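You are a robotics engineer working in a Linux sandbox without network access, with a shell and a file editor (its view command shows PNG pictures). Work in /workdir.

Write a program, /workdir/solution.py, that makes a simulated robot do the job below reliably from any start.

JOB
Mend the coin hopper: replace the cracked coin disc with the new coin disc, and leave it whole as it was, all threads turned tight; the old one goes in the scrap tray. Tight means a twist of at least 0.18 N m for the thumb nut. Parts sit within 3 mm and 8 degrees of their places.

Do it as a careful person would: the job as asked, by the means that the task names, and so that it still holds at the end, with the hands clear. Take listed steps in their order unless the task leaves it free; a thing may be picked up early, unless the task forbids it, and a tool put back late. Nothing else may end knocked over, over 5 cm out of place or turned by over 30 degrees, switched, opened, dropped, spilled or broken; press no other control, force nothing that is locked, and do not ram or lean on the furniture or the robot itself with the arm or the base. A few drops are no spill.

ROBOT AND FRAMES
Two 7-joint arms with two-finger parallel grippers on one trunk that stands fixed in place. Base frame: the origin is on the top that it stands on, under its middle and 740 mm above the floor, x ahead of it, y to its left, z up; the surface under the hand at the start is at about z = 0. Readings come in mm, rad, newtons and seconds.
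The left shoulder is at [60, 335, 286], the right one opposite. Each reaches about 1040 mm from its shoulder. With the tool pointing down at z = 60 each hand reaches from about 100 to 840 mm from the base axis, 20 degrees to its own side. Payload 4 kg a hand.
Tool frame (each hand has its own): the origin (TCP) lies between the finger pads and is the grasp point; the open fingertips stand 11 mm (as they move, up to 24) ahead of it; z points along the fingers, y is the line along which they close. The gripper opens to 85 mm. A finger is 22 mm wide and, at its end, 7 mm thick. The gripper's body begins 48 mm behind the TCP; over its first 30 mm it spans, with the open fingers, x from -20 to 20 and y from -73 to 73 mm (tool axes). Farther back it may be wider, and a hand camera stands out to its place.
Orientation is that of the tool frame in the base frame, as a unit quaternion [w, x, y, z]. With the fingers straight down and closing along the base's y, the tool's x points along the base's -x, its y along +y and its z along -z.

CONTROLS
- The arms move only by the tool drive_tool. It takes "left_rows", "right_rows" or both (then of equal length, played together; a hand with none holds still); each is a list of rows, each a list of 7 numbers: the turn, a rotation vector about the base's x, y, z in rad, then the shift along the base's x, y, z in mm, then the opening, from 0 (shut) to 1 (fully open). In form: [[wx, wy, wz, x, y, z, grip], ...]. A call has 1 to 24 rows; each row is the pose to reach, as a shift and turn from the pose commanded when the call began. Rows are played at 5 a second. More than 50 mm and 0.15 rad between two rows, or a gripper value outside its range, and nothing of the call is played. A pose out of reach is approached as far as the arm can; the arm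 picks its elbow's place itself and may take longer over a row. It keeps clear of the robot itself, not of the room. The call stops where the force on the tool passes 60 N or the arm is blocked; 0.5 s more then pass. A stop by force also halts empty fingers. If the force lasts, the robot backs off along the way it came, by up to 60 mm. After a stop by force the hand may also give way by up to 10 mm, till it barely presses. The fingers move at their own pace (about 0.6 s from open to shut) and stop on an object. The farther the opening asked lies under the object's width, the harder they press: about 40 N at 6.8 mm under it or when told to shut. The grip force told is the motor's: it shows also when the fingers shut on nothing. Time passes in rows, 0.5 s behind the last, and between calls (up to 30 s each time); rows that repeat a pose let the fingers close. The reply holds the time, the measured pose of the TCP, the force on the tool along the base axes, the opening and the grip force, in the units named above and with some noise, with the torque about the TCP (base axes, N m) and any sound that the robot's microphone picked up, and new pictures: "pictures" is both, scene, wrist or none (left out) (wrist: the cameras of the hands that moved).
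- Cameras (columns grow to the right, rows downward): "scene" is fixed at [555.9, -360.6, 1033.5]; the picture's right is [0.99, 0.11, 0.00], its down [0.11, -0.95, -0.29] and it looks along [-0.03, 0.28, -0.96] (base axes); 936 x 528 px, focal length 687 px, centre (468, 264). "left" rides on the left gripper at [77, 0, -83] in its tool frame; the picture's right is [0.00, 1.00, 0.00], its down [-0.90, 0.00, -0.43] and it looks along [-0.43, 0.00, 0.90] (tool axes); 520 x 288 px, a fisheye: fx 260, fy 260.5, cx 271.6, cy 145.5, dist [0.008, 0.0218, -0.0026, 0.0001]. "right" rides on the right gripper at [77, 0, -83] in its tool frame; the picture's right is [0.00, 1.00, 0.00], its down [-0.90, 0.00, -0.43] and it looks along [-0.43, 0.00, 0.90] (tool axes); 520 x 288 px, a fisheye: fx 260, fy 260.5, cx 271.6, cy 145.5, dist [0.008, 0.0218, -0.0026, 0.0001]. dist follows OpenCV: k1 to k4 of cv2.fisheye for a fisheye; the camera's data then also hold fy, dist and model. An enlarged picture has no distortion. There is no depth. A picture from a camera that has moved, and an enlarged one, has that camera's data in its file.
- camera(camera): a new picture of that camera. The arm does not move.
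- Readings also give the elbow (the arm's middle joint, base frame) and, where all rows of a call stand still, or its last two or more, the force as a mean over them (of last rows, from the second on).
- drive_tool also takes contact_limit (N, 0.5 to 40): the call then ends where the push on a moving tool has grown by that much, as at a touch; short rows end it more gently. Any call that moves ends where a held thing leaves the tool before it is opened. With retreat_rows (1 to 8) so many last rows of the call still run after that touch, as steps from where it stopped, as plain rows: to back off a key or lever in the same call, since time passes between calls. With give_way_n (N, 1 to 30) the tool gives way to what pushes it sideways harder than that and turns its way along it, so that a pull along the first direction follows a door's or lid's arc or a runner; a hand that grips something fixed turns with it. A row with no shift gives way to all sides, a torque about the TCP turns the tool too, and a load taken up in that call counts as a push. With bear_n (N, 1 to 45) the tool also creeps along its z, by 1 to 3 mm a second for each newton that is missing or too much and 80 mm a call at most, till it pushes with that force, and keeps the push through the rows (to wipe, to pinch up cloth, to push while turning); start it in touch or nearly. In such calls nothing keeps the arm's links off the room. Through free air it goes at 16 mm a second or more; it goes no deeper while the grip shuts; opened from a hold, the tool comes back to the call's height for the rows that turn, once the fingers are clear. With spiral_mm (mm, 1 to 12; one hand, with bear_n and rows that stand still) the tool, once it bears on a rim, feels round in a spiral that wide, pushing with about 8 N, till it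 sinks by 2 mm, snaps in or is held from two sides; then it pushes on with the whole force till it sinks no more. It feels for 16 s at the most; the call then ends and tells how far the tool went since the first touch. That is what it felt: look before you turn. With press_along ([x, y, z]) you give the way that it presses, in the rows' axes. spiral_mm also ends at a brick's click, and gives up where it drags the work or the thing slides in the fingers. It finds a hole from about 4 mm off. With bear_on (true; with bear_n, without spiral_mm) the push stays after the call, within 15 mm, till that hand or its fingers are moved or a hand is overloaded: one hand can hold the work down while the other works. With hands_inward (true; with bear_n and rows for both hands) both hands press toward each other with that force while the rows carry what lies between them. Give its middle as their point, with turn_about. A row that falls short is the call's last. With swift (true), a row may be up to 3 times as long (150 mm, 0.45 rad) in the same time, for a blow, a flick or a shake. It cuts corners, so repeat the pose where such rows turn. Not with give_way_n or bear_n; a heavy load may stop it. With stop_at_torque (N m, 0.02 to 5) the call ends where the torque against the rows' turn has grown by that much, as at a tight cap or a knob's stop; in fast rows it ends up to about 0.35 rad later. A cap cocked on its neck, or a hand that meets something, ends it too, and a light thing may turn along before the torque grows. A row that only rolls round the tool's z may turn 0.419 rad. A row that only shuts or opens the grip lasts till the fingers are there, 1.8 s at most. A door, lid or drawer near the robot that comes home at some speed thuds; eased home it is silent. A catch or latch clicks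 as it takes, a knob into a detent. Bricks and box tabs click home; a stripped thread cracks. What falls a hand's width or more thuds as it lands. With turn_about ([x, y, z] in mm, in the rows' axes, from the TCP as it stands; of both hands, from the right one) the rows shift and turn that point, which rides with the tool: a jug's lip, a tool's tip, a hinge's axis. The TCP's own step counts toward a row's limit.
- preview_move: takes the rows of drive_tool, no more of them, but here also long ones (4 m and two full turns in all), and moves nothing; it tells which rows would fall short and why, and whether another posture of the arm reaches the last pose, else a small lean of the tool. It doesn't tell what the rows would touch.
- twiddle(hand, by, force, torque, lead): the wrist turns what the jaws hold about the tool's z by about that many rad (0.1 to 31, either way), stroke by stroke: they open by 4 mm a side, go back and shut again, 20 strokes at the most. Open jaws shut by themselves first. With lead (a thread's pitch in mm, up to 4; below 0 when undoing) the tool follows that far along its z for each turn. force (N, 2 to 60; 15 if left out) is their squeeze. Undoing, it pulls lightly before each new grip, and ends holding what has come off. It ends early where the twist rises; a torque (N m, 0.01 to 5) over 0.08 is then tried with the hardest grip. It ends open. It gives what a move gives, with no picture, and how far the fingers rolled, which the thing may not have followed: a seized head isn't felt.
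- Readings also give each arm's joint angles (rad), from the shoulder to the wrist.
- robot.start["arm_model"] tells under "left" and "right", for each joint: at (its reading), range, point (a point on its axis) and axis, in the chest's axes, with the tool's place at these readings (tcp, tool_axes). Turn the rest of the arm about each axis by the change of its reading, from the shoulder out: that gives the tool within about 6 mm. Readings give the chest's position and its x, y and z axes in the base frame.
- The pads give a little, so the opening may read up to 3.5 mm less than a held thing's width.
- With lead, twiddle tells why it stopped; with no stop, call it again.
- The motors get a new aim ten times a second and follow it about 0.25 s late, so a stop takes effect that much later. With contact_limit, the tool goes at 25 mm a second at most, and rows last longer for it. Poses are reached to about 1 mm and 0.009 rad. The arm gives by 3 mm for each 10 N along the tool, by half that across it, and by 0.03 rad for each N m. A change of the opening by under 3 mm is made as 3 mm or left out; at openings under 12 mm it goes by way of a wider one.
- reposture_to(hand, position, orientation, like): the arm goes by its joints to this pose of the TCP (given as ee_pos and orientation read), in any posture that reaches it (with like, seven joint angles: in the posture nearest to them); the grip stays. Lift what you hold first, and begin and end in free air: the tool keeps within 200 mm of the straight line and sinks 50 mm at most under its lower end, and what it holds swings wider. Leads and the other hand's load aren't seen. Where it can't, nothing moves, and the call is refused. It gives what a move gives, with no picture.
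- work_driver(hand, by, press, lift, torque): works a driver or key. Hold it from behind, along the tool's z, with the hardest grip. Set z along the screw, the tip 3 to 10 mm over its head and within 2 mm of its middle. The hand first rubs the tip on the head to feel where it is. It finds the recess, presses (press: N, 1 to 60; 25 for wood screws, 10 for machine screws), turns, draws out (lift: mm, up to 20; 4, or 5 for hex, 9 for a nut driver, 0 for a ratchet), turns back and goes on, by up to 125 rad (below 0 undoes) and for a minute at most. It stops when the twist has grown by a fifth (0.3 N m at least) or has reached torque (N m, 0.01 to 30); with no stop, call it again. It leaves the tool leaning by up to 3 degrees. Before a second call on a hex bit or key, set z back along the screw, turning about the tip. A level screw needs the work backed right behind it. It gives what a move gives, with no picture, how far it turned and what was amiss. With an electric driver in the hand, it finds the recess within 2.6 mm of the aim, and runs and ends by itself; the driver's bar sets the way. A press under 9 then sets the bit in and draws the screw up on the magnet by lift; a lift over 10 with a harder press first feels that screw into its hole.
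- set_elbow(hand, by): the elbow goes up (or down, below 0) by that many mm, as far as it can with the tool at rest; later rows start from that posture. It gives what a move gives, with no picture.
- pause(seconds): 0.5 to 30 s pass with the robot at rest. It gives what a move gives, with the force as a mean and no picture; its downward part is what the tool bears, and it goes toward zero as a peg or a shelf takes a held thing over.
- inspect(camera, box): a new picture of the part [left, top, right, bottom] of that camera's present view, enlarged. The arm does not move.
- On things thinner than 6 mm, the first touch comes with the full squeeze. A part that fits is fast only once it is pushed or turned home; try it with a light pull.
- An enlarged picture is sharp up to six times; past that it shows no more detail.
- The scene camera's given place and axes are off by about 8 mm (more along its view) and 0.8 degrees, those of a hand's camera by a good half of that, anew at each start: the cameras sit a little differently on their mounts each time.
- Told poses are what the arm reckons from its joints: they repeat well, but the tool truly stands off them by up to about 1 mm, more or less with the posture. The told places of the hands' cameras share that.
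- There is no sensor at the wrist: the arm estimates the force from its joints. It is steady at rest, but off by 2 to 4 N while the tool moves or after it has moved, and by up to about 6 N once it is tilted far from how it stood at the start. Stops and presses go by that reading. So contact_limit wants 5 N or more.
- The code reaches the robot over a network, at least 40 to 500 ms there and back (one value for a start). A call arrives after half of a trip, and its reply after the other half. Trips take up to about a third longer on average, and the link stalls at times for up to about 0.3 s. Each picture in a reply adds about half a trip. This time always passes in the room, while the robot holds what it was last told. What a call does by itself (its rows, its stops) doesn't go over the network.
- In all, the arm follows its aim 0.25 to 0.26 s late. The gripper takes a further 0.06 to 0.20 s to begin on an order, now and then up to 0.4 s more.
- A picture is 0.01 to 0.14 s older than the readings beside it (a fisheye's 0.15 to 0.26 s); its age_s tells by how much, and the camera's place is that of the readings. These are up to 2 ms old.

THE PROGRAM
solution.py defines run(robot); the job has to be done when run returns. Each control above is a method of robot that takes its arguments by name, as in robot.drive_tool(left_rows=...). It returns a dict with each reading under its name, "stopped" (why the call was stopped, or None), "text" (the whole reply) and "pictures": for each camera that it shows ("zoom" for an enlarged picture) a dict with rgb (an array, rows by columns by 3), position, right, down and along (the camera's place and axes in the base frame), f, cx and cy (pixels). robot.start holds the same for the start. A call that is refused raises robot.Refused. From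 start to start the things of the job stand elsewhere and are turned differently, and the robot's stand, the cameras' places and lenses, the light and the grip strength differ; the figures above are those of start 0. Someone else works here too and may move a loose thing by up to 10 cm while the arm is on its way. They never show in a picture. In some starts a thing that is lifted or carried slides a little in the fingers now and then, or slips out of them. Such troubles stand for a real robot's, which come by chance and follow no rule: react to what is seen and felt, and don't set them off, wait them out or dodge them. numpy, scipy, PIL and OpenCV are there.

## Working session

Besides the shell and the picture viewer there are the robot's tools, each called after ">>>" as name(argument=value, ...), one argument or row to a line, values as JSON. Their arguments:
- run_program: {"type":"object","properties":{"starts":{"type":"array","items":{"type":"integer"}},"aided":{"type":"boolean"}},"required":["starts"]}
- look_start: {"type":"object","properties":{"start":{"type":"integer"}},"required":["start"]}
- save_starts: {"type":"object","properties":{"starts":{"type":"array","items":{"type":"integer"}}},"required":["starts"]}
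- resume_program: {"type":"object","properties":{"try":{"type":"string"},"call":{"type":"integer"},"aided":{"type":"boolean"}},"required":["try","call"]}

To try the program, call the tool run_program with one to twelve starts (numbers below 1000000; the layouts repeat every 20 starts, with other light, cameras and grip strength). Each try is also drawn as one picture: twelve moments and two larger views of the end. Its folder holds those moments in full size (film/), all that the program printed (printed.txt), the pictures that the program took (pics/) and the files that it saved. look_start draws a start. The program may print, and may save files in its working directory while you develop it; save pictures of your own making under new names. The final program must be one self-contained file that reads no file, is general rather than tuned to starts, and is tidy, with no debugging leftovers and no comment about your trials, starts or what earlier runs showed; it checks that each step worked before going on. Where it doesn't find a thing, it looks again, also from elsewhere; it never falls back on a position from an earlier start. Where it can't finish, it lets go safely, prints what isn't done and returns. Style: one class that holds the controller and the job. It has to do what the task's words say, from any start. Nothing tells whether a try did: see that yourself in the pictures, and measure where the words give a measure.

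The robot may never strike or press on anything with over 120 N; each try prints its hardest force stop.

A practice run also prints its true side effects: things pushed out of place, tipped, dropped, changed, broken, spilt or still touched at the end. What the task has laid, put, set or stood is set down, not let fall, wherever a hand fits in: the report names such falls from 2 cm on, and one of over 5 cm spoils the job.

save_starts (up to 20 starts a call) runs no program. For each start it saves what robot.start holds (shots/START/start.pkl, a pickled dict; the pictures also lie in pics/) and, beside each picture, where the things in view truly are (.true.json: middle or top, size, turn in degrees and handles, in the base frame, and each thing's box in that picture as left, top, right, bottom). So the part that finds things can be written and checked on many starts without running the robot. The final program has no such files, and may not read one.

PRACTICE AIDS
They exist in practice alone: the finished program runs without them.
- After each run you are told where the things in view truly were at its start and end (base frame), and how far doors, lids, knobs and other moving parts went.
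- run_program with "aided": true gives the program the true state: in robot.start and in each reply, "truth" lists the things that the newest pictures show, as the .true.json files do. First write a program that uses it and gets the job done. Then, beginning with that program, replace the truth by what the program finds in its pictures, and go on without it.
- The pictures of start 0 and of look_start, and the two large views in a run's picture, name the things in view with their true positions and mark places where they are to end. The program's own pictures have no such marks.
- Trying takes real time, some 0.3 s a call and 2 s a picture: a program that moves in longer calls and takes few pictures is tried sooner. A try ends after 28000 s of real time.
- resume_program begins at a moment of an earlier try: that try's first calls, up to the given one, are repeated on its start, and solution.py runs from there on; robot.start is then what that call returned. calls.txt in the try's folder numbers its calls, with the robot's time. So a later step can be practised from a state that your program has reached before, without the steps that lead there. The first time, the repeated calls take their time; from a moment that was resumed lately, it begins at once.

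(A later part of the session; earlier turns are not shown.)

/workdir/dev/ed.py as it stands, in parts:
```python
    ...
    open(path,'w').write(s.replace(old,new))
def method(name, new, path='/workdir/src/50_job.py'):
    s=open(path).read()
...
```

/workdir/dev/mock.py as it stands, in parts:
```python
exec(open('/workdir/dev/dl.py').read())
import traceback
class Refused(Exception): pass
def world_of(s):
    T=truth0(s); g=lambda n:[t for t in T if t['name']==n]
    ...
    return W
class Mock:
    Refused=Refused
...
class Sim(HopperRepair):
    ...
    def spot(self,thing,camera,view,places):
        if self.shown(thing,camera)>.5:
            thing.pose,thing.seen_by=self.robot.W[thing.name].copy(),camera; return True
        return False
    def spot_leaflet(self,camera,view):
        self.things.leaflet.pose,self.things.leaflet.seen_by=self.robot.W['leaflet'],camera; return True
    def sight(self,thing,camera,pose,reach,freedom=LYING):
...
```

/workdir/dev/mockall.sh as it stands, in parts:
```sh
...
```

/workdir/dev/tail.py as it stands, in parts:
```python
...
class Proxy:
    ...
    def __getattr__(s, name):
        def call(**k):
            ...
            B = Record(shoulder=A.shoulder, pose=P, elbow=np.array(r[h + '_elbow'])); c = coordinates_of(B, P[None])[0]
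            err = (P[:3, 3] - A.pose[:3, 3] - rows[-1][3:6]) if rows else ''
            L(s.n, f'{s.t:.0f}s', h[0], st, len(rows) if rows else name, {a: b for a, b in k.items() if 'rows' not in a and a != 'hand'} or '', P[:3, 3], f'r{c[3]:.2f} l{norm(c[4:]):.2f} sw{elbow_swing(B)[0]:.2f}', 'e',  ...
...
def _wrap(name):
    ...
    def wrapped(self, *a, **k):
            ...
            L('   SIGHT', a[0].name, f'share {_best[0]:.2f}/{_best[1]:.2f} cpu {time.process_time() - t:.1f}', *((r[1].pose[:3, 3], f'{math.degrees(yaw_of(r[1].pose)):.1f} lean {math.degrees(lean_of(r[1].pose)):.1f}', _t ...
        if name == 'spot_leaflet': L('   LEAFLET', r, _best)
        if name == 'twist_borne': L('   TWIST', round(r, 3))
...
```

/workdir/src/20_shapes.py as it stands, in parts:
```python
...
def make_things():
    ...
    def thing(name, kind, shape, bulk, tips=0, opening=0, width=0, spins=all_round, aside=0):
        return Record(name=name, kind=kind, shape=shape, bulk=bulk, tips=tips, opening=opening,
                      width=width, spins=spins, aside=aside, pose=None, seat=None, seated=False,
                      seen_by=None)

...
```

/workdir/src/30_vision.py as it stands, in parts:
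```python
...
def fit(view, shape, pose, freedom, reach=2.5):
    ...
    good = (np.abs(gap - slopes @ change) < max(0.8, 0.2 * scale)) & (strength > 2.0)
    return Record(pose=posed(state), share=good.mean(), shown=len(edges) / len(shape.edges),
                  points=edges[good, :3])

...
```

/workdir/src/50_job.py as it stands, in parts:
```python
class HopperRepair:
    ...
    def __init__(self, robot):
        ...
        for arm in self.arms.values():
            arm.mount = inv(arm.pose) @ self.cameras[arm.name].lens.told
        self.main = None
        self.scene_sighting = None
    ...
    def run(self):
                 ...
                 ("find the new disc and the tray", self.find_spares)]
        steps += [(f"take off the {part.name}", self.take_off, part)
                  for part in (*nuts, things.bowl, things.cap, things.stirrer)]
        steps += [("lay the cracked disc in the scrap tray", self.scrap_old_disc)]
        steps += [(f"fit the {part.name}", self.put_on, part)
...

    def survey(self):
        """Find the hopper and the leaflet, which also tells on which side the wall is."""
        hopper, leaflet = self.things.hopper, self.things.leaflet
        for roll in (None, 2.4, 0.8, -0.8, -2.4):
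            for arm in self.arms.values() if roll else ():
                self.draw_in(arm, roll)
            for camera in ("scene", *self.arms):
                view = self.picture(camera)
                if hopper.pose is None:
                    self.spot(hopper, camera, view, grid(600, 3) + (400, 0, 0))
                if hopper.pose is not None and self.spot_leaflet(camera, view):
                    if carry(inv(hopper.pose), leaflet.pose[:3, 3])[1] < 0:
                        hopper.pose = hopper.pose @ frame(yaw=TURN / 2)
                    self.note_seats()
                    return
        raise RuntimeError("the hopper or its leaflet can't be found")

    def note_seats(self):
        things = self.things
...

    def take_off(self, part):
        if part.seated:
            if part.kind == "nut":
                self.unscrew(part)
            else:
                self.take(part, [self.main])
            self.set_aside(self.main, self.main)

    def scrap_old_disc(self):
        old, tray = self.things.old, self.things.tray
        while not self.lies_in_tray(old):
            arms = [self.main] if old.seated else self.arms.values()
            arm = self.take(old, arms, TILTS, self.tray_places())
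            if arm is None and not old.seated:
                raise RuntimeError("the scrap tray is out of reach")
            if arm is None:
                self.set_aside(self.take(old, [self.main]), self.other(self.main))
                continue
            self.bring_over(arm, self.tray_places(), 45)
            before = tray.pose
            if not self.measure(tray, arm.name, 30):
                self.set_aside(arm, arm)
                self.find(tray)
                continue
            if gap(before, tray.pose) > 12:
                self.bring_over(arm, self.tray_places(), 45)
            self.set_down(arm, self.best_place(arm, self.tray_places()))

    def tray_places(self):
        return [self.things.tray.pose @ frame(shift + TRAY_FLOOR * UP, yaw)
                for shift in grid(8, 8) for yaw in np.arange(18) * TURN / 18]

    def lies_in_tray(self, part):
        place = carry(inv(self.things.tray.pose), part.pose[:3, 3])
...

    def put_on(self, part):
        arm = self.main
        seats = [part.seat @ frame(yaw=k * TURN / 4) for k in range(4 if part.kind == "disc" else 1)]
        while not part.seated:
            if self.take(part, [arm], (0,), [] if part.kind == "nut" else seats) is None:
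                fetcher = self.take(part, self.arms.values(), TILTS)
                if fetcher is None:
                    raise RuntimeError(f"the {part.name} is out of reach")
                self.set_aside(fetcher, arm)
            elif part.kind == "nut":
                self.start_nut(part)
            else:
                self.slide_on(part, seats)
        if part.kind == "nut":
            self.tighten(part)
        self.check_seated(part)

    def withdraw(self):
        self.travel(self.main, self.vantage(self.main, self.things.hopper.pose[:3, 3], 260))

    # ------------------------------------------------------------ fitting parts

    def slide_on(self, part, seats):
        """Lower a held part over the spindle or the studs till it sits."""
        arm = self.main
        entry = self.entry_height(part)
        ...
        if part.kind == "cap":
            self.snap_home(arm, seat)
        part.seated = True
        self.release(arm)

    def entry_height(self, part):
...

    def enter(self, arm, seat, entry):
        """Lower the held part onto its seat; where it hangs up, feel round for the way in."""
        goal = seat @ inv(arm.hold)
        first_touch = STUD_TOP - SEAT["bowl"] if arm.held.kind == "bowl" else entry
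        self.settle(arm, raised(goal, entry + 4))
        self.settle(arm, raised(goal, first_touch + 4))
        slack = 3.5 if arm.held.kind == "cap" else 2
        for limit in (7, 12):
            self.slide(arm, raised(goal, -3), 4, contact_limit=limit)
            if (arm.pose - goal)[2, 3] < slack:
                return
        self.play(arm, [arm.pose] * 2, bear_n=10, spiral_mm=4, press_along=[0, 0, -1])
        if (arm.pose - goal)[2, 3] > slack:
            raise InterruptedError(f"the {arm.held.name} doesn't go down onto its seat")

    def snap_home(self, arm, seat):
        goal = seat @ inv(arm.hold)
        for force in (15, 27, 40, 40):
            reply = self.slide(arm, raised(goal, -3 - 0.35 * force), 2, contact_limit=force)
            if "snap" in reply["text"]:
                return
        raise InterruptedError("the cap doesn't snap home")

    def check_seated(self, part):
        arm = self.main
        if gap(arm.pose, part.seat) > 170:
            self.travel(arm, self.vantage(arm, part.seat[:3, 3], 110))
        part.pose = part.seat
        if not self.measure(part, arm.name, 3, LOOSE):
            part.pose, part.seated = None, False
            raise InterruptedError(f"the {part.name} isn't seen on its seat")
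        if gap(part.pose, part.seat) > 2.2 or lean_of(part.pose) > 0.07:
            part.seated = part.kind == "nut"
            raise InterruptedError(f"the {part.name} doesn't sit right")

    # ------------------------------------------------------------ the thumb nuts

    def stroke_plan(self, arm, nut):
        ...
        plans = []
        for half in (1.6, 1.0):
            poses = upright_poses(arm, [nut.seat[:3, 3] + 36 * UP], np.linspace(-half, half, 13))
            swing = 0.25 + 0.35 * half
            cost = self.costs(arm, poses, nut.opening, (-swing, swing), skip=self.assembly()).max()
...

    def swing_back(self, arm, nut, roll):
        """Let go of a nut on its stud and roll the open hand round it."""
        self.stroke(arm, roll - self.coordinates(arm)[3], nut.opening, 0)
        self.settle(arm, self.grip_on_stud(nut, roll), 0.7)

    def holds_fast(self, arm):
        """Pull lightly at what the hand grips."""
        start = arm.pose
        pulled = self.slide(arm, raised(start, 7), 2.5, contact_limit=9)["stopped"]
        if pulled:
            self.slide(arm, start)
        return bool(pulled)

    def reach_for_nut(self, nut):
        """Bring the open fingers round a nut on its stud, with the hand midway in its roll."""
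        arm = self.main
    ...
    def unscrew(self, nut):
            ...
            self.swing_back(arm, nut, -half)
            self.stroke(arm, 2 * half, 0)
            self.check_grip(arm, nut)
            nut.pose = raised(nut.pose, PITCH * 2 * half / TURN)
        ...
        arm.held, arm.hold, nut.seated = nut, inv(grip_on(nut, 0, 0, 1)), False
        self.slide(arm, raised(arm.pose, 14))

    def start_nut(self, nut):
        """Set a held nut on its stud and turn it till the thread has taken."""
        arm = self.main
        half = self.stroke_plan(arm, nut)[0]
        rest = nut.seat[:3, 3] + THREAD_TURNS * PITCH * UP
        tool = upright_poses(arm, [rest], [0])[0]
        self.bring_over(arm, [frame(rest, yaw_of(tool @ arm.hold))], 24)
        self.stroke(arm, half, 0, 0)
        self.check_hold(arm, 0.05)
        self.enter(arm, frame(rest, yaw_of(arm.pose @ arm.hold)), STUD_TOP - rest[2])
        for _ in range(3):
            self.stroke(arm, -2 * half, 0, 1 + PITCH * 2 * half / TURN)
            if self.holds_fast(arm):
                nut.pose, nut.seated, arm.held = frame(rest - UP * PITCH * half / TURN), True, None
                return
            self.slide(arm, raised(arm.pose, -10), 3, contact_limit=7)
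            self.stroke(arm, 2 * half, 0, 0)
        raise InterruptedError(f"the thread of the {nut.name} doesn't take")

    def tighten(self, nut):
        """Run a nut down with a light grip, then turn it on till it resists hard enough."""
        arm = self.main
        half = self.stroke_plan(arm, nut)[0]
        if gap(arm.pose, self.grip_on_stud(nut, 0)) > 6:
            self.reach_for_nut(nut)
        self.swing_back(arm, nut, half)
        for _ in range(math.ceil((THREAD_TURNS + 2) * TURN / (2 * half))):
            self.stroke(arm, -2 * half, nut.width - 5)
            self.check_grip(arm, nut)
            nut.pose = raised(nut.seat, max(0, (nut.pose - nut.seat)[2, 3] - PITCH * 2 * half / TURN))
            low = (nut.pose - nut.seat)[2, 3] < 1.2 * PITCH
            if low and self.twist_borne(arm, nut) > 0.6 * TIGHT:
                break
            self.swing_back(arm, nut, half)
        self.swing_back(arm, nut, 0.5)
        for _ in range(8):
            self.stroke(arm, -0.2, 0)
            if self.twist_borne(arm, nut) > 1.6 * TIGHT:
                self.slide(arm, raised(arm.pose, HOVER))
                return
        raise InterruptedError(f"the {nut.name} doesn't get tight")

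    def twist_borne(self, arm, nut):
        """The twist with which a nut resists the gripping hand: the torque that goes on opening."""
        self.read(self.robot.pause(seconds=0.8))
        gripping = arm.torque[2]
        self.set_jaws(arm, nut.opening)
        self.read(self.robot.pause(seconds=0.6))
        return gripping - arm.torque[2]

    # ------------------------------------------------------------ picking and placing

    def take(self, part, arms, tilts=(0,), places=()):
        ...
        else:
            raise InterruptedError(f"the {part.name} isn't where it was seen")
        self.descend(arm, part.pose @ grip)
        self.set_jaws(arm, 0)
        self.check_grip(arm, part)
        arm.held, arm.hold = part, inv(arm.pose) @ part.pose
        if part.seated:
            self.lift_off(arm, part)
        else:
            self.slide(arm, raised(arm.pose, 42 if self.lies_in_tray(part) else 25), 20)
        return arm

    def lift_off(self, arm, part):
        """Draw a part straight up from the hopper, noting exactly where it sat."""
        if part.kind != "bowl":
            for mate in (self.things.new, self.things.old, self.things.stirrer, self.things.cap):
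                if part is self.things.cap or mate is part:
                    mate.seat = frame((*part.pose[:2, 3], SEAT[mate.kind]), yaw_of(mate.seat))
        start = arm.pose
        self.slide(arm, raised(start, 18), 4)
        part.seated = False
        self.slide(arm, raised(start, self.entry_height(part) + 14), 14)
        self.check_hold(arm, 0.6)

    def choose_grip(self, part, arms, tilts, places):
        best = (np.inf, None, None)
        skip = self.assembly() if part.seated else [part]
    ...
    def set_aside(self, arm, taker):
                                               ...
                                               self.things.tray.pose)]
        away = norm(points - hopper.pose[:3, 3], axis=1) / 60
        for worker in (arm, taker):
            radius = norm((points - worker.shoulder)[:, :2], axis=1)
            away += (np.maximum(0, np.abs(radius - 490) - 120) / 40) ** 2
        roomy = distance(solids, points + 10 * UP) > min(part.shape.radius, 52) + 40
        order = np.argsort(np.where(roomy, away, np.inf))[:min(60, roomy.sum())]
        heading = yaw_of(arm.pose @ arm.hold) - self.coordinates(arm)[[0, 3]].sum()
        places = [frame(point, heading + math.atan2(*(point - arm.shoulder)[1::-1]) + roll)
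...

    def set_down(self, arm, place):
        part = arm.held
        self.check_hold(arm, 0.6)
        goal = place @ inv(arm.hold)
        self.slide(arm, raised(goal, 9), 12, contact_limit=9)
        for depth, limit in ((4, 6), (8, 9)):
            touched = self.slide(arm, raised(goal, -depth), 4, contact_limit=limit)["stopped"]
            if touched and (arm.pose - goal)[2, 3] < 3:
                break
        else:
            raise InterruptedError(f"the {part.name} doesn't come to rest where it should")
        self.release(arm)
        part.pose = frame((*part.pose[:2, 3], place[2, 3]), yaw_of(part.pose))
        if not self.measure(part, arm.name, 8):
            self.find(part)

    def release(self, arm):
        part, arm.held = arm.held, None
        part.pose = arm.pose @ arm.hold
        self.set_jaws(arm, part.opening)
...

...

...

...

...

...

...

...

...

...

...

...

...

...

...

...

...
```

```bash
cd /workdir && cat > /tmp/e2.py <<'EOF'
exec(open('/workdir/dev/ed.py').read())
sub(V,'''    return Record(pose=posed(state), share=good.mean(), shown=len(edges) / len(shape.edges),
''','''    expected = len(shape.edges) - norm(shape.edges[:, 6:], axis=1).sum() / 2
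    return Record(pose=posed(state), share=good.mean(), shown=len(edges) / expected,
''')
sub(S,'''pose=None, seat=None, seated=False,
                      seen_by=None)''','''pose=None, seat=None, seated=False,
                      fitted=False, lost=False, seen_by=None)''')
sub(J,'''            arm.mount = inv(arm.pose) @ self.cameras[arm.name].lens.told
''','''            arm.mount, arm.aim = inv(arm.pose) @ self.cameras[arm.name].lens.told, arm.pose
''')
# ---- steps
method('take_off','''
    def take_off(self, part):
        if part.seated:
            if part.kind == "nut":
                self.unscrew(part)
            else:
                self.take(part, [self.main])
            self.set_aside(self.main, self.main)
''')
method('scrap_old_disc','''
    def scrap_old_disc(self):
        old, tray = self.things.old, self.things.tray
        for _ in range(4):
            if self.lies_in_tray(old):
                return
            arms = [self.main] if old.seated else self.arms.values()
            arm = self.take(old, arms, TILTS, self.tray_places())
            if arm is None and not old.seated:
                raise RuntimeError("the scrap tray is out of reach")
            if arm is None:
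                self.set_aside(self.take(old, [self.main]), self.other(self.main))
                continue
            self.bring_over(arm, self.tray_places(), 45)
            before = tray.pose
            if not self.measure(tray, arm.name, 30):
                self.set_aside(arm, arm)
                self.find(tray)
                continue
            if gap(before, tray.pose) > 12:
                self.bring_over(arm, self.tray_places(), 45)
            self.set_down(arm, self.best_place(arm, self.tray_places()))
        if not self.lies_in_tray(old):
            raise InterruptedError("the cracked disc isn't in the tray")
''')
method('put_on','''
    def put_on(self, part):
        seats = [part.seat @ frame(yaw=k * TURN / 4) for k in range(4 if part.kind == "disc" else 1)]
        if not part.fitted:
            self.fetch(part, [] if part.kind == "nut" else seats)
            if part.kind == "nut":
                self.start_nut(part)
            else:
                self.slide_on(part, seats)
            part.seated = part.fitted = True
        if part.kind == "nut":
            self.tighten(part)
        self.check_seated(part)

    def fetch(self, part, seats):
        """Get a part upright into the main hand; from an awkward place it is first brought near."""
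        for _ in range(3):
            if self.take(part, [self.main], (0,), seats):
                return
            fetcher = self.take(part, self.arms.values(), TILTS)
            if fetcher is None:
                break
            self.set_aside(fetcher, self.main)
        raise RuntimeError(f"the {part.name} is out of reach")
''')
sub(J,'''        part.seated = True
        self.release(arm)
''','''        self.release(arm)
''')
method('enter','''
    def enter(self, arm, seat, entry):
        """Lower the held part onto its seat; where it hangs up, feel round for the way in."""
        goal = seat @ inv(arm.hold)
        first_touch = STUD_TOP - SEAT["bowl"] if arm.held.kind == "bowl" else entry
        if first_touch < entry:
            self.settle(arm, raised(goal, entry + 4), 1)
        self.settle(arm, raised(goal, first_touch + 3), 0.35)
        slack = 3.5 if arm.held.kind == "cap" else 2
        self.lower(arm, raised(goal, -3), 7)
        for force in (10, 16):
            if (arm.pose - goal)[2, 3] > slack:
                self.play(arm, [arm.aim] * 2, bear_n=force, spiral_mm=4, press_along=[0, 0, -1])
        if (arm.pose - goal)[2, 3] > slack:
            raise InterruptedError(f"the {arm.held.name} doesn't go down onto its seat")
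''')
method('snap_home','''
    def snap_home(self, arm, seat):
        goal = seat @ inv(arm.hold)
        for force in (18, 30, 40, 40):
            reply = self.slide(arm, raised(goal, -3 - 0.35 * force), 2, contact_limit=force)
            if "snap" in reply["text"]:
                return self.ease(arm)
        raise InterruptedError("the cap doesn't snap home")
''')
method('check_seated','''
    def check_seated(self, part):
        arm = self.main
        if gap(arm.pose, part.seat) > 170:
            self.travel(arm, self.vantage(arm, part.seat[:3, 3], 110))
        part.pose = part.seat
        if not self.measure(part, arm.name, 3, LOOSE):
            part.lost, part.seated, part.fitted = True, False, False
            raise InterruptedError(f"the {part.name} isn't seen on its seat")
        miss = (part.pose - part.seat)[:3, 3]
        if norm(miss[:2]) > 2.2 or miss[2] > 2 or lean_of(part.pose) > 0.07:
            part.fitted = part.kind == "nut"
            raise InterruptedError(f"the {part.name} doesn't sit right")
''')
# ---- nuts
sub(J,'''        for half in (1.6, 1.0):''','''        for half in (1.6, 1.0, 0.6):''')
sub(J,'0.25 + 0.35 * half','0.25 + 0.55 * half')
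method('stroke','''
    def stroke(self, arm, nut, angle, opening, sink=None):
        """Set the jaws, then roll them about the nut's axis, along the thread's lead."""
        arm.opening = opening
        axis = frame(nut.seat[:3, 3])
        rise = PITCH * angle / TURN if sink is None else -sink
        count = math.ceil(abs(angle) / 0.4)
        return self.play(arm, [axis @ frame(rise * share * UP, angle * share) @ inv(axis) @ arm.aim
                               for share in (0, *np.arange(1, count + 1) / count, 1)])
''')
method('swing_back','''
    def swing_back(self, arm, nut, roll):
        """Let go of a nut on its stud and roll the open hand round it."""
        arm.opening = nut.opening
        now = self.coordinates(arm)[3]
        rolls = np.linspace(now, roll, math.ceil(abs(roll - now) / 0.4) + 1)
        self.play(arm, [arm.aim] + [self.grip_on_stud(nut, each) for each in (*rolls, roll)])
        self.trim(arm)
''')
method('holds_fast','''
    def holds_fast(self, arm):
        """Pull lightly at what the hand grips."""
        start, aim = arm.pose, arm.aim
        self.slide(arm, raised(aim, 6), 2.5, contact_limit=9)
        fast = (arm.pose - start)[2, 3] < 2.5
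        if fast:
            self.slide(arm, aim)
        return fast
''')
sub(J,'self.stroke(arm, 2 * half, 0)\n            self.check_grip','self.stroke(arm, nut, 2 * half, 0)\n            self.check_grip')
method('start_nut','''
    def start_nut(self, nut):
        """Set a held nut on its stud and turn it till the thread has taken."""
        arm = self.main
        half = self.stroke_plan(arm, nut)[0]
        rest = nut.seat[:3, 3] + THREAD_TURNS * PITCH * UP
        tool = upright_poses(arm, [rest], [0])[0]
        self.bring_over(arm, [frame(rest, yaw_of(tool @ arm.hold))], 24)
        self.stroke(arm, nut, half, 0, 0)
        self.check_hold(arm, 0.05)
        self.enter(arm, frame(rest, yaw_of(arm.pose @ arm.hold)), STUD_TOP - rest[2])
        for _ in range(3):
            self.stroke(arm, nut, -2 * half, 0, 1 + PITCH * 2 * half / TURN)
            if self.holds_fast(arm):
                nut.pose, arm.held = frame(rest - UP * PITCH * 2 * half / TURN), None
                return
            self.lower(arm, raised(arm.aim, -9), 7)
            self.stroke(arm, nut, 2 * half, 0, 0)
        raise InterruptedError(f"the thread of the {nut.name} doesn't take")
''')
method('tighten','''
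    def tighten(self, nut):
        """Run a nut down with a light grip, which slips at the seat, then turn it tight."""
        arm = self.main
        half = self.stroke_plan(arm, nut)[0]
        if gap(arm.pose, self.grip_on_stud(nut, 0)) > 6:
            self.reach_for_nut(nut)
        for _ in range(math.ceil((THREAD_TURNS + 3) * TURN / (2 * half))):
            self.swing_back(arm, nut, half)
            self.stroke(arm, nut, -2 * half, nut.width - 5)
            self.check_grip(arm, nut)
            left = (nut.pose - nut.seat)[2, 3] - PITCH * 2 * half / TURN
            nut.pose = raised(nut.seat, max(0, left))
            if left < 0.1 * PITCH and self.turn_tight(arm, nut):
                self.slide(arm, raised(arm.aim, HOVER), rest=1)
                return
        raise InterruptedError(f"the {nut.name} doesn't get tight")

    def turn_tight(self, arm, nut):
        """Turn a nut on in small steps with the hardest grip, for as long as it resists."""
        self.swing_back(arm, nut, 0.6)
        last = 0
        for number in range(6):
            self.stroke(arm, nut, -0.2, 0)
            twist = self.twist_borne(arm, nut)
            if twist > 2.1 * TIGHT or min(twist, last) > 1.35 * TIGHT:
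                return True
            if number and max(twist, last) < 0.7 * TIGHT:
                break
            last = twist
        return False
''')
# ---- picking
sub(J,'''        else:
            raise InterruptedError(f"the {part.name} isn't where it was seen")
        self.descend(arm, part.pose @ grip)
''','''        else:
            raise InterruptedError(f"the {part.name} isn't where it was seen")
        self.descend(arm, part.pose @ grip)
''')
sub(J,'self.slide(arm, raised(arm.pose, 42 if','self.slide(arm, raised(arm.aim, 42 if')
sub(J,'''        self.slide(arm, raised(arm.pose, 14))
''','''        self.slide(arm, raised(arm.aim, 14))
''')
method('lift_off','''
    def lift_off(self, arm, part):
        """Draw a part straight up from the hopper, noting exactly where it sat."""
        things = self.things
        for mate in {"spindle cap": (things.new, things.old, things.stirrer, part),
                     "stirrer": (part,)}.get(part.name, ()):
            if gap(part.pose, part.seat) < 1.5:
                mate.seat = frame((*part.pose[:2, 3], SEAT[mate.kind]), yaw_of(mate.seat))
        start = arm.aim
        self.slide(arm, raised(start, 18), 4)
        part.seated = False
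        self.slide(arm, raised(start, self.entry_height(part) + 14), 14)
        self.check_hold(arm, 0.6)
''')
sub(J,'''        away = norm(points - hopper.pose[:3, 3], axis=1) / 60
        for worker in (arm, taker):
            radius = norm((points - worker.shoulder)[:, :2], axis=1)
            away += (np.maximum(0, np.abs(radius - 490) - 120) / 40) ** 2
        roomy = distance(solids, points + 10 * UP) > min(part.shape.radius, 52) + 40
        order = np.argsort(np.where(roomy, away, np.inf))[:min(60, roomy.sum())]
''','''        points = points[distance(solids, points + 10 * UP) > min(part.shape.radius, 52) + 40]
        away = norm(points - hopper.pose[:3, 3], axis=1) / 60
        for worker in (arm,) if taker is arm else (arm, taker):
            radius = norm((points - worker.shoulder)[:, :2], axis=1)
            poses = upright_poses(worker, points + (part.tips + FINGERTIP) * UP, (-1.2, 0, 1.2))
            costs = self.costs(worker, poses, part.opening, skip=[part]).reshape(-1, 3).min(1)
            away += (np.maximum(0, np.abs(radius - 490) - 120) / 40) ** 2 + np.minimum(costs, 100)
        order = np.argsort(away)[:60]
''')
method('set_down','''
    def set_down(self, arm, place):
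        part = arm.held
        self.check_hold(arm, 0.6)
        goal = place @ inv(arm.hold)
        self.slide(arm, raised(goal, 9), 12, contact_limit=9)
        touched = self.lower(arm, raised(goal, -4), 6) or self.lower(arm, raised(goal, -9), 6)
        if not touched or (arm.pose - goal)[2, 3] > 3:
            raise InterruptedError(f"the {part.name} doesn't come to rest where it should")
        self.release(arm)
        part.pose = frame((*part.pose[:2, 3], place[2, 3]), yaw_of(part.pose))
        if not self.measure(part, arm.name, 8):
            self.find(part)
''')
method('release','''
    def release(self, arm):
        part, arm.held = arm.held, None
        part.pose = arm.pose @ arm.hold
        self.set_jaws(arm, part.opening)
        self.slide(arm, raised(arm.aim, HOVER), 22, rest=2)
        self.trim(arm)
''')
method('descend','''
    def descend(self, arm, goal):
        """Bring the open fingers down round a part, feeling for anything in the way."""
        self.slide(arm, raised(goal, 28), rest=1)
        self.trim(arm)
        if self.lower(arm, goal, 8) and self.lower(arm, goal, 12):
            raise InterruptedError("the fingers met something on their way down")
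        self.settle(arm, goal, 1)
''')
# ---- troubles
method('recover','''
    def recover(self):
        """Free the hands, and find whatever has gone astray."""
        for arm in self.arms.values():
            if arm.held is None and arm.opening < 30:
                self.set_jaws(arm, 35)
            if arm.pose[2, 3] < 160:
                self.slide(arm, raised(arm.pose, min(60, 165 - arm.pose[2, 3])), 15)
            if arm.held is not None:
                self.set_aside(arm, self.main)
        for part in self.parts():
            if part.lost and not self.find_on_hopper(part):
                self.find(part)

    def find_on_hopper(self, part):
        """Look whether a part that was lost over its seat has fallen back onto it."""
        arm = self.main
        if norm((part.pose - part.seat)[:2, 3]) > 20:
            return False
        if gap(arm.pose, part.seat) > 170:
            self.travel(arm, self.vantage(arm, part.seat[:3, 3], 110))
        for height in range(0, self.entry_height(part) + 1, 12):
            pose = frame(part.seat[:3, 3] + height * UP, yaw_of(part.pose))
            found = self.sight(part, arm.name, pose, 8, LOOSE)[1]
            if found:
                part.pose, part.seated, part.lost = found.pose, True, False
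                return True
        return False
''')
sub(J,'if thing.pose is not None and thing.name not in skip\n','if thing.pose is not None and not thing.lost and thing.name not in skip\n')
# ---- moving
sub(J,'''                self.play(arm, batch + [pose] * rest * (number == len(poses)))
                self.raise_elbow(arm)
''','''                self.play(arm, batch + [pose] * rest * (number == len(poses)))
                self.raise_elbow(arm)
                self.trim(arm)
''')
method('slide','''
    def slide(self, arm, goal, step=42, rest=0, **options):
        """Go straight to a pose."""
        count = math.ceil(max(gap(arm.aim, goal) / step, norm(turn_between(arm.aim, goal)) / 0.13))
        count = min(max(count, 1), 24 - rest)
        poses = between(arm.aim, goal, np.arange(1, count + 1) / count)
        return self.play(arm, poses + [goal] * rest, **options)

    def lower(self, arm, goal, limit):
        """Go down to a pose by feel; tells whether something has held the hand up."""
        stopped = self.slide(arm, goal, 4, contact_limit=limit)["stopped"]
        if not stopped and (arm.pose - goal)[2, 3] < 1.8:
            return False
        self.ease(arm)
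        return True

    def ease(self, arm):
        """Take the push off a hand that is held up."""
        if (arm.pose - arm.aim)[2, 3] > 1:
            self.play(arm, [raised(arm.aim, (arm.pose - arm.aim)[2, 3] - 0.3)])
''')
method('settle','''
    def settle(self, arm, goal, tolerance):
        """Go to a pose close by, and correct what the arm falls short."""
        for _ in range(4):
            if gap(arm.pose, goal) > tolerance or norm(turn_between(arm.pose, goal)) > 0.015:
                self.slide(arm, goal, 12, rest=1)
                self.trim(arm)

    def trim(self, arm):
        """In free air, count a part of what the hand is off its aim as lasting."""
        arm.aim = between(arm.aim, arm.pose, [0.4])[0]
''')
method('set_jaws','''
    def set_jaws(self, arm, opening):
        arm.opening = opening
        self.play(arm, [arm.aim])
''')
method('play','''
    def play(self, arm, poses, **options):
        """Pass through poses, and notice a lost part or a stop that wasn't asked for."""
        rows = [[*turn_between(arm.aim, pose), *(pose - arm.aim)[:3, 3], arm.opening / FULL_OPENING]
                for pose in poses]
        before = arm.pose
        reply = self.read(self.robot.drive_tool(**{f"{arm.name}_rows": np.array(rows).tolist()},
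                                                **options))
        arm.aim = arm.pose if reply["stopped"] or "bear_n" in options else poses[-1]
        part = arm.held
        if part is not None and arm.width < max(2, part.width - 8):
            arm.held, part.pose, part.seated, part.lost = None, arm.pose @ arm.hold, False, True
            raise InterruptedError(f"the {part.name} slipped out of the fingers")
        if reply["stopped"] and not options:
            raise InterruptedError(reply["stopped"])
        return reply
'''.replace("        before = arm.pose\n",""))
method('drive','')
EOF
python3 /tmp/e2.py && grep -n "self.drive\|arm.pose, \|leg_poses(arm, now" src/50_job.py; grep -n "left the tool" runs/014_start0/log.txt | cut -c1-330 | head -3
```

```text
224:        if gap(arm.pose, part.seat) > 170:
269:        start, aim = arm.pose, arm.aim
326:        if gap(arm.pose, self.grip_on_stud(nut, 0)) > 6:
535:                self.slide(arm, raised(arm.pose, min(60, 165 - arm.pose[2, 3])), 15)
547:        if gap(arm.pose, part.seat) > 170:
722:        wrist = carry(arm.pose, (0, 0, -HAND))
724:            + [block(arm.pose, ball[:3], ball[:3], ball[3]) for ball in hand_balls(arm.width)]
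777:        self.follow(arm, leg_poses(arm, now, high))
810:        ends = np.array([arm.pose, goal])
887:            if gap(arm.pose, goal) > tolerance or norm(turn_between(arm.pose, goal)) > 0.015:
893:        arm.aim = between(arm.aim, arm.pose, [0.4])[0]
949:783 1082s l put_on/take/slide 2  [  83.8 -171.5   58.6] r1.18 l0.21 sw-0.04 e [-0.8 -0.7  0.6] F [1.3, -2.1, 2.2] Tz -0.03 w 0.0 g 32.2 STOP stopped in row 2 (left hand): the held thing left the tool; the commanded pose is now the measured one
```

```bash
cd /workdir && cat > /tmp/e2.py <<'EOF'
exec(open('/workdir/dev/ed.py').read())
sub(J,'''        things = self.things
        for mate in {"spindle cap": (things.new, things.old, things.stirrer, part),
                     "stirrer": (part,)}.get(part.name, ()):
            if gap(part.pose, part.seat) < 1.5:
                mate.seat''','''        things = self.things
        if part is things.cap and gap(part.pose, part.seat) < 1.5:
            for mate in (things.new, things.old, things.stirrer, things.cap):
                mate.seat''')
sub(J,'''        touched = self.lower(arm, raised(goal, -4), 6) or self.lower(arm, raised(goal, -9), 6)
        if not touched or (arm.pose - goal)[2, 3] > 3:
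''','''        if not any(self.lower(arm, raised(goal, -depth), limit) and (arm.pose - goal)[2, 3] < 3
                   for depth, limit in ((4, 6), (9, 9))):
''')
sub(J,'''        self.lower(arm, raised(goal, -3), 7)
        for force in (10, 16):
''','''        self.lower(arm, raised(goal, -3), 7)
        for force in (10, 16):
''')
sub(J,'''        if best.share > 0.5 and best.shown > 0.4:''','''        if best.share > 0.5 and best.shown > 0.3:''')
sub(J,'''        fits = [fit(view, leaflet.shape, pose, LYING, 7) for''','''        fits = [fit(view, leaflet.shape, pose, ROUGH, 7) for''')
sub(J,'''            leaflet.pose, leaflet.seen_by = best.pose, camera''','''            leaflet.pose, leaflet.seen_by = grounded(view, leaflet.shape, best.pose), camera''')
sub('/workdir/dev/mock.py',"thing.pose,thing.seen_by=self.robot.W[thing.name].copy(),camera; return True","thing.pose,thing.seen_by,thing.lost=self.robot.W[thing.name].copy(),camera,False; return True")
EOF
python3 /tmp/e2.py && cat > dev/t11.py <<'EOF'
exec(open('/workdir/dev/dl.py').read())
sys.argv=sys.argv[:1]
src=open('/workdir/dev/mock.py').read(); exec(src[src.index('def world_of'):src.index('class Mock')])
sh=leaflet_shape(); hs=hopper_shape()
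for s in range(int(os.environ['A']),20,2):
    W=world_of(s); o=f'{s}'
    for cam in ('scene','left','right'):
        v=make_view(loadpic(f'/workdir/shots/{s}/pics/000_{cam}.png')); H=W['hopper']
        ps=[p for yaw in (0,math.pi) for p in search(v,sh,turned_copies(sh,H@frame(yaw=yaw)@frame((0,170,0)),.4),grid(200,5),5)]
        o+=f' |{cam[0]}'
        for fr in (LYING,ROUGH):
            r=max([fit(v,sh,p,fr,7) for p in ps],key=lambda r:r.share*r.shown); P=grounded(v,sh,r.pose)
            o+=f' {r.share:.2f}/{r.shown:.2f} e{gap(P,W["leaflet"]):.0f}'
    print(o,flush=True)
EOF
(A=0 python3 dev/t11.py > /tmp/a.txt & A=1 python3 dev/t11.py > /tmp/b.txt; wait); sort -n /tmp/a.txt /tmp/b.txt
```

```text
0 |s 0.65/0.85 e12 0.72/0.84 e11 |l 0.64/0.70 e5 0.60/0.68 e5 |r 0.86/0.47 e5 0.89/0.47 e5
1 |s 0.49/0.94 e5 0.67/0.94 e7 |l 0.60/0.95 e7 0.61/0.95 e8 |r 0.92/0.36 e8 0.93/0.36 e8
2 |s 0.65/1.00 e16 0.76/1.00 e18 |l 0.65/0.68 e6 0.65/0.69 e5 |r 0.76/0.33 e4 0.76/0.34 e3
3 |s 0.56/0.79 e21 0.77/0.80 e22 |l 0.59/0.65 e5 0.64/0.64 e8 |r 0.58/0.61 e5 0.67/0.62 e14
4 |s 0.62/1.00 e13 0.74/1.00 e12 |l 0.65/0.67 e7 0.66/0.66 e3 |r 0.86/0.47 e13 0.86/0.47 e13
5 |s 0.64/1.00 e20 0.63/1.00 e21 |l 0.53/0.77 e5 0.59/0.76 e7 |r 0.74/0.55 e5 0.79/0.55 e2
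6 |s 0.60/1.00 e37 0.69/1.00 e37 |l 0.59/0.82 e1 0.71/0.82 e1 |r 0.74/0.69 e12 0.78/0.69 e11
7 |s 0.78/1.00 e25 0.83/1.00 e25 |l 0.54/1.00 e8 0.58/1.00 e10 |r 0.76/0.18 e18 0.79/0.19 e15
8 |s 0.63/0.81 e21 0.70/0.82 e23 |l 0.39/0.73 e13 0.50/0.75 e13 |r 0.28/0.84 e274 0.30/0.84 e274
9 |s 0.70/0.97 e5 0.77/0.97 e7 |l 0.59/1.00 e3 0.70/1.00 e4 |r 0.58/0.89 e2 0.71/0.89 e4
10 |s 0.73/0.71 e9 0.86/0.71 e8 |l 0.53/0.78 e4 0.60/0.78 e4 |r 0.85/0.27 e5 0.34/0.72 e220
11 |s 0.69/1.00 e19 0.85/1.00 e22 |l 0.44/0.95 e5 0.53/0.95 e4 |r 0.84/0.58 e10 0.90/0.59 e2
12 |s 0.82/0.90 e16 0.69/0.90 e17 |l 0.49/0.82 e9 0.66/0.82 e9 |r 0.88/0.31 e6 0.88/0.31 e3
13 |s 0.62/1.00 e7 0.73/1.00 e9 |l 0.53/0.58 e15 0.47/0.62 e4 |r 0.83/0.47 e4 0.70/0.47 e3
14 |s 0.61/0.90 e15 0.70/0.91 e10 |l 0.54/0.81 e6 0.70/0.80 e6 |r 0.83/0.64 e4 0.82/0.65 e4
15 |s 0.55/0.99 e11 0.77/0.98 e10 |l 0.63/0.42 e7 0.66/0.43 e11 |r 0.54/0.92 e1 0.68/0.92 e4
16 |s 0.58/1.00 e10 0.76/1.00 e10 |l 0.57/0.67 e11 0.70/0.68 e10 |r 0.64/0.24 e14 0.69/0.25 e8
17 |s 0.74/0.94 e14 0.76/0.94 e14 |l 0.50/0.88 e3 0.55/0.88 e2 |r 0.67/0.50 e9 0.72/0.46 e12
18 |s 0.76/0.86 e12 0.78/0.86 e12 |l 0.58/0.77 e5 0.56/0.77 e7 |r 0.89/0.39 e4 0.89/0.39 e4
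19 |s 0.57/0.67 e11 0.53/0.77 e99 |l 0.69/0.94 e3 0.72/0.95 e3 |r 0.65/0.90 e12 0.73/0.90 e10
```

```bash
cd /workdir && cat > /tmp/e2.py <<'EOF'
exec(open('/workdir/dev/ed.py').read())
method('survey','''
    def survey(self):
        """Find the hopper and the leaflet, which also tells on which side the wall is."""
        hopper, leaflet = self.things.hopper, self.things.leaflet
        for roll in (None, 2.4, 0.8, -0.8, -2.4):
            for arm in self.arms.values() if roll else ():
                self.draw_in(arm, roll)
            views = {camera: self.picture(camera) for camera in ("scene", *self.arms)}
            for camera, view in views.items():
                if hopper.pose is None:
                    self.spot(hopper, camera, view, grid(600, 3) + (400, 0, 0))
            if hopper.pose is not None and self.spot_leaflet(views):
                if carry(inv(hopper.pose), leaflet.pose[:3, 3])[1] < 0:
                    hopper.pose = hopper.pose @ frame(yaw=TURN / 2)
                self.note_seats()
                return
        raise RuntimeError("the hopper or its leaflet can't be found")
''')
method('spot_leaflet','''
    def spot_leaflet(self, views):
        """Look for the leaflet on either side of the hopper, and trust the best view of it."""
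        leaflet, shape = self.things.leaflet, self.things.leaflet.shape
        sides = [turned_copies(shape, self.things.hopper.pose @ frame(yaw=yaw) @ frame((0, 170, 0)), 0.4)
                 for yaw in (0, TURN / 2)]
        fits = [(fit(view, shape, pose, ROUGH, 7), camera) for camera, view in views.items()
                for poses in sides for pose in search(view, shape, poses, grid(200, 5), 5)]
        best, camera = max(fits, key=lambda entry: entry[0].share ** 2 * entry[0].shown)
        if best.share > 0.55 and best.shown > 0.3:
            leaflet.pose, leaflet.seen_by = grounded(views[camera], shape, best.pose), camera
        return leaflet.pose is not None
''')
sub('/workdir/dev/mock.py',"""def spot_leaflet(self,camera,view):
        self.things.leaflet.pose,self.things.leaflet.seen_by=self.robot.W['leaflet'],camera""","""def spot_leaflet(self,views):
        self.things.leaflet.pose,self.things.leaflet.seen_by=self.robot.W['leaflet'],'scene'""")
sub('/workdir/dev/tail.py',"err = (P[:3, 3] - A.pose[:3, 3] - rows[-1][3:6])","err = (P[:3, 3] - A.aim[:3, 3] - rows[-1][3:6])")
sub('/workdir/dev/tail.py',"L('   LEAFLET', r, _best)","L('   LEAFLET', r, _best, r and self.things.leaflet.pose[:2, 3], [t['centre'] for t in self.robot.truth if 'leaflet' in t['name']])")
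EOF
python3 /tmp/e2.py && bash dev/mockall.sh
```

```text
== 0 right t 624 cpu 7 reach 16 parks ['[392. 195.]']
== 1 left t 625 cpu 8 leaf(29,121,l,18,-0.5) reach 17 parks ['[ 418. -371.]']
== 2 right t 620 cpu 8 reach 17 parks ['[284.  53.]', '[413. 263.]']
== 3 left t 633 cpu 9 leaf(10,121,r,5,0.1) arm(19,43,l,28,-0.9) reach 8 parks ['[85. 24.]', '[ 299. -359.]']
== 4 left t 631 cpu 8 reach 22 parks ['[ 418. -371.]', '[ 357. -538.]']
== 5 right t 642 cpu 7 reach 16 parks ['[284.  53.]', '[413. 263.]'] view scrap tray 0.43
      down right cracked coin disc [828. 148.] 40
== 6 right t 823 cpu 10 leaf(14,258,r,1,-0.2) reach -16 parks ['[ 85. 694.]'] roll -3.11 roll -3.08
== 7 left t 934 cpu 10 leaf(31,239,l,6,0.4) reach 8 parks ['[  85. -694.]']
== 8 right t 633 cpu 7 reach 9 parks ['[376. 162.]', '[418. 299.]']
== 9 right t 655 cpu 8 trunk(31,170,r,12,-0.2) leaf(27,189,r,6,0.1) reach 7 parks ['[ 85. 694.]']
== 10 right t 668 cpu 8 leaf(27,0,l,18,-0.1) arm(-55,74,r,19,-0.9) reach 16 parks ['[81. 46.]', '[392. 195.]']
== 11 left t 634 cpu 8 reach 20 parks ['[ 271. -450.]']
== 12 right t 666 cpu 7 leaf(27,0,l,18,-0.1) arm(-55,74,r,19,-0.9) reach 16 parks ['[81. 46.]', '[404. 229.]']
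== 13 left t 882 cpu 11 trunk(27,253,l,10,0.3) leaf(20,1,l,0,-0.0) reach -14 parks ['[  85. -694.]', '[  85. -694.]'] roll 3.09 roll 3.06
== 14 right t 630 cpu 7 reach 17 parks ['[376. 162.]', '[418. 299.]']
== 15 left t 635 cpu 8 trunk(36,155,l,6,0.0) reach 14 parks ['[ 349. -306.]']
== 16 left t 622 cpu 8 reach 3 parks ['[ 418. -371.]', '[ 335. -567.]']
== 17 right t 619 cpu 7 reach 9 parks ['[404. 229.]']
== 18 left t 651 cpu 8 leaf(39,223,l,18,0.5) reach 16 parks ['[ 344. -393.]']
== 19 right t 833 cpu 9 trunk(16,225,r,13,-0.2) reach 17 parks ['[121. 690.]']
```

```bash
cd /workdir && cat > dev/t12.py <<'EOF'
import sys; args=sys.argv[1:]; sys.argv=sys.argv[:1]
__name__='x'
exec(open('/workdir/dev/mock.py').read())
for n in map(int,args):
    R=Mock(n); J=Sim(R); J.survey()
    for th in (J.things.new,J.things.tray): J.spot(th,'scene',None,None)
    print(n,[(a.name,round(J.unfitness(a),1),[(h,round(c,1)) for h,c in (J.stroke_plan(a,t) for t in (J.things.first_nut,J.things.second_nut))],a.pose[:3,3].round(),J.coordinates(a)[3].round(1)) for a in J.arms.values()], J.things.new.pose is not None and J.things.new.pose[:2,3], J.things.tray.pose is not None and J.things.tray.pose[:2,3])
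EOF
python3 dev/t12.py 0 1 3 6 7 9 10 12 13 15 19 | sed 's/np.float64//g; s/array//g'; python3 dev/mock.py 10 6 13 -v | cut -c1-150 | grep -v "take off the [bs]"
```

```text
0 [('left', (17.0), [(1.6, (2.5)), (1.6, (2.5))], ([419., 190., 325.]), (-2.8)), ('right', (9.8), [(1.6, (2.5)), (1.6, (2.5))], ([ 427., -171.,  285.]), (2.7))] [ 713. -104.] [757. 100.]
1 [('left', (9.0), [(1.6, (2.5)), (1.6, (2.5))], ([344., 154., 388.]), (-2.6)), ('right', (9.0), [(1.6, (2.5)), (1.6, (2.5))], ([ 416., -195.,  290.]), (2.8))] [567.  58.] [724. -44.]
3 [('left', (7.3), [(1.6, (2.5)), (1.6, (4.8))], ([427., 170., 303.]), (-2.7)), ('right', (inf), [(1.6, (2.5)), (1.6, (inf))], ([ 437., -143.,  300.]), (2.7))] [430. -99.] False
6 [('left', (inf), [(1.0, (3.3)), (1.6, (inf))], ([467., 336., 366.]), (-3.1)), ('right', (8.3), [(0.6, (5.1)), (1.0, (3.2))], ([458., -43., 361.]), (2.5))] [214. -79.] [ 335. -233.]
7 [('left', (13.7), [(0.6, (5.1)), (0.6, (5.1))], ([459., -20., 393.]), (-2.4)), ('right', (18.2), [(0.6, (5.1)), (0.6, (5.1))], ([ 482., -553.,  314.]), (-2.7))] [ 154. -219.] [ 338. -316.]
9 [('left', (12.4), [(1.6, (2.5)), (1.6, (8.2))], ([398., 478., 386.]), (2.7)), ('right', (5.8), [(1.0, (3.2)), (1.6, (2.5))], ([376.,  -5., 356.]), (2.3))] [125.  88.] [ 295. -188.]
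10 [('left', (13.0), [(1.6, (2.5)), (1.6, (2.5))], ([430., 165., 318.]), (-2.7)), ('right', (5.4), [(1.6, (2.5)), (1.6, (2.5))], ([ 473., -268.,  299.]), (3.0))] [ 697. -134.] [642.  32.]
12 [('left', (9.0), [(1.6, (2.5)), (1.6, (2.5))], ([433., 155., 351.]), (-2.7)), ('right', (6.0), [(1.6, (2.5)), (1.6, (2.5))], ([ 477., -261.,  334.]), (3.0))] [557.  40.] [708. -85.]
13 [('left', (14.3), [(0.6, (5.1)), (0.6, (5.1))], ([542.,  40., 297.]), (-2.6)), ('right', (22.2), [(0.6, (5.1)), (0.6, (5.1))], ([ 431., -331.,  301.]), (3.1))] [ 211. -268.] [  19. -157.]
15 [('left', (9.6), [(1.6, (2.7)), (1.6, (2.5))], ([416., 469., 284.]), (2.8)), ('right', (9.9), [(1.0, (3.2)), (1.6, (2.5))], ([376., -21., 371.]), (2.4))] [156.  46.] [  79. -120.]
19 [('left', (inf), [(1.0, (3.3)), (1.6, (inf))], ([462., 481., 356.]), (2.8)), ('right', (20.3), [(0.6, (5.1)), (1.0, (3.2))], ([376.,  22., 362.]), (2.3))] [110.  24.] [ 224. -189.]
== 10 right t 668 cpu 8 leaf(27,0,l,18,-0.1) arm(-55,74,r,19,-0.9) reach 16 parks ['[81. 46.]', '[392. 195.]']
The hopper is mended.
   find the hopper 0.0 0 1
   park 1 left [ 81.  46. 400.] [ -1.5 290.   -2.6]
   calibrate the hand camera 1.2 21 40
   find the new disc and the tray 0.0 0 0
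      down right first thumb nut [ 430. -200.] 0
   take off the first thumb nut 0.9 46 106
      down right second thumb nut [ 520. -170.] 0
   park 124 left [392. 195. 400.] [ -0.4 360.   -2.6]
      down right bowl [160. 100.] 0
      down right spindle cap [ 490. -260.] 0
      down right stirrer [ 610. -230.] 0
      down right cracked coin disc [640.  24.] 0
   lay the cracked disc in the scrap tray 0.7 16 28
   fit the new coin disc 0.3 13 23
   fit the stirrer 0.5 16 27
   fit the spindle cap 0.2 12 20
   fit the bowl 0.3 20 34
   fit the first thumb nut 0.7 42 95
   fit the second thumb nut 0.8 44 100
   clear the hands 0.2 1 2
== 6 right t 823 cpu 11 leaf(14,258,r,1,-0.2) reach -16 parks ['[ 85. 694.]'] roll -3.11 roll -3.08
The hopper is mended.
   find the hopper 0.0 0 1
   park 1 left [ 85. 694. 400.] [  1.5 360.   -2.6]
   calibrate the hand camera 1.3 18 38
   find the new disc and the tray 0.0 0 0
      down right first thumb nut [350. -90.] 0
   take off the first thumb nut 1.2 88 165
      down right second thumb nut [ 440. -120.] 0
      down right bowl [ 500. -270.] 0
      down right spindle cap [530. -60.] 0
      down right stirrer [230. 360.] 0
      down right cracked coin disc [ 343. -235.] 0
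   lay the cracked disc in the scrap tray 0.3 13 24
   fit the new coin disc 0.2 12 22
   fit the stirrer 0.2 12 21
   fit the spindle cap 1.4 17 28
   fit the bowl 0.4 18 31
   fit the first thumb nut 1.0 93 168
   fit the second thumb nut 1.0 59 121
   clear the hands 0.2 1 2
== 13 left t 882 cpu 10 trunk(27,253,l,10,0.3) leaf(20,1,l,0,-0.0) reach -14 parks ['[  85. -694.]', '[  85. -694.]'] roll 3.09 roll 3.06
The hopper is mended.
   find the hopper 0.0 0 1
   park 1 right [  85. -694.  400.] [ -1.5 360.    2.6]
   calibrate the hand camera 1.3 21 42
   find the new disc and the tray 0.0 0 0
      down left first thumb nut [ 300. -180.] 0
   take off the first thumb nut 1.1 85 155
      down left second thumb nut [ 360. -240.] 0
      down left bowl [420. 390.] 0
      down left spindle cap [ 180. -180.] 0
      down left stirrer [ 450. -240.] 0
      down left cracked coin disc [  16. -165.] 22
   lay the cracked disc in the scrap tray 0.5 19 33
   park 251 right [  85. -694.  400.] [ -1.5 360.    2.6]
   fit the new coin disc 0.4 18 31
   fit the stirrer 0.2 13 23
   fit the spindle cap 0.2 13 20
   fit the bowl 1.1 16 30
   fit the first thumb nut 0.9 91 158
   fit the second thumb nut 1.0 91 160
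   clear the hands 0.2 1 2
```

```bash
cd /workdir && cat > dev/t13.py <<'EOF'
import sys; args=sys.argv[1:]; sys.argv=sys.argv[:1]
__name__='x'
exec(open('/workdir/dev/mock.py').read())
import io,contextlib
for n in map(int,args):
    R=Mock(n); J=Sim(R); d=R.drive_tool
    def dt(**k):
        w=len(R.warn); m=R.minreach; r=d(**k)
        if len(R.warn)>w or R.minreach[0]<min(m[0],0): print(R.calls,[f.name for f in traceback.extract_stack()[-7:-1]],R.warn[w:],R.minreach,J.main.pose[:3,3],J.coordinates(J.main))
        return r
    R.drive_tool=dt
    J.run()
EOF
python3 dev/t13.py 6 13 | grep -v Done | cut -c1-250
cat > dev/t12.py <<'EOF'
import sys; args=sys.argv[1:]; sys.argv=sys.argv[:1]
__name__='x'
s=open('/workdir/dev/mock.py').read()
exec(s)
import inspect
src=open('/workdir/src/50_job.py').read(); i=src.index('    def park'); j=src.index('    def draw_in')
code=src[i:j].replace("        for pose in poses[costs.argsort()]","        for k in costs.argsort()[:8]: print(poses[k][:3,3],costs[k].round(1),apart[k].round(),self.route(arm,poses[k],arm.width)[0] is not None)\n        for pose in poses[costs.argsort()]")
exec('class P(Sim):\n'+code)
R=Mock(int(args[0])); J=P(R); J.survey(); J.prepare()
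EOF
python3 dev/t12.py 10
```

```text
1 ['park', 'park', 'travel', 'travel', 'follow', 'play'] ['roll -3.11', 'roll -3.08'] (-16, 0, 'left') [458.2 -42.7 361.3] [  0.63 493.97 361.3    2.5    0.    -0.  ]
The hopper is mended.
1 ['park', 'park', 'travel', 'travel', 'follow', 'play'] ['roll 3.09', 'roll 3.06'] (-14, 0, 'right') [541.8  39.9 297.3] [ -0.55 564.99 297.3   -2.59  -0.     0.  ]
The hopper is mended.
[ 80.51  45.73 400.  ] 44.3 54.0 True
[283.78  53.   400.  ] 46.5 50.0 True
[109.29  49.22 400.  ] 48.1 55.0 True
[254.51  32.07 400.  ] 48.3 32.0 True
[121.19 -19.76 400.  ] 48.9 32.0 True
[156.3  -11.88 400.  ] 52.4 21.0 True
[190.45  -0.53 400.  ] 53.0 19.0 True
[137.57  55.57 400.  ] 54.2 54.0 True
```

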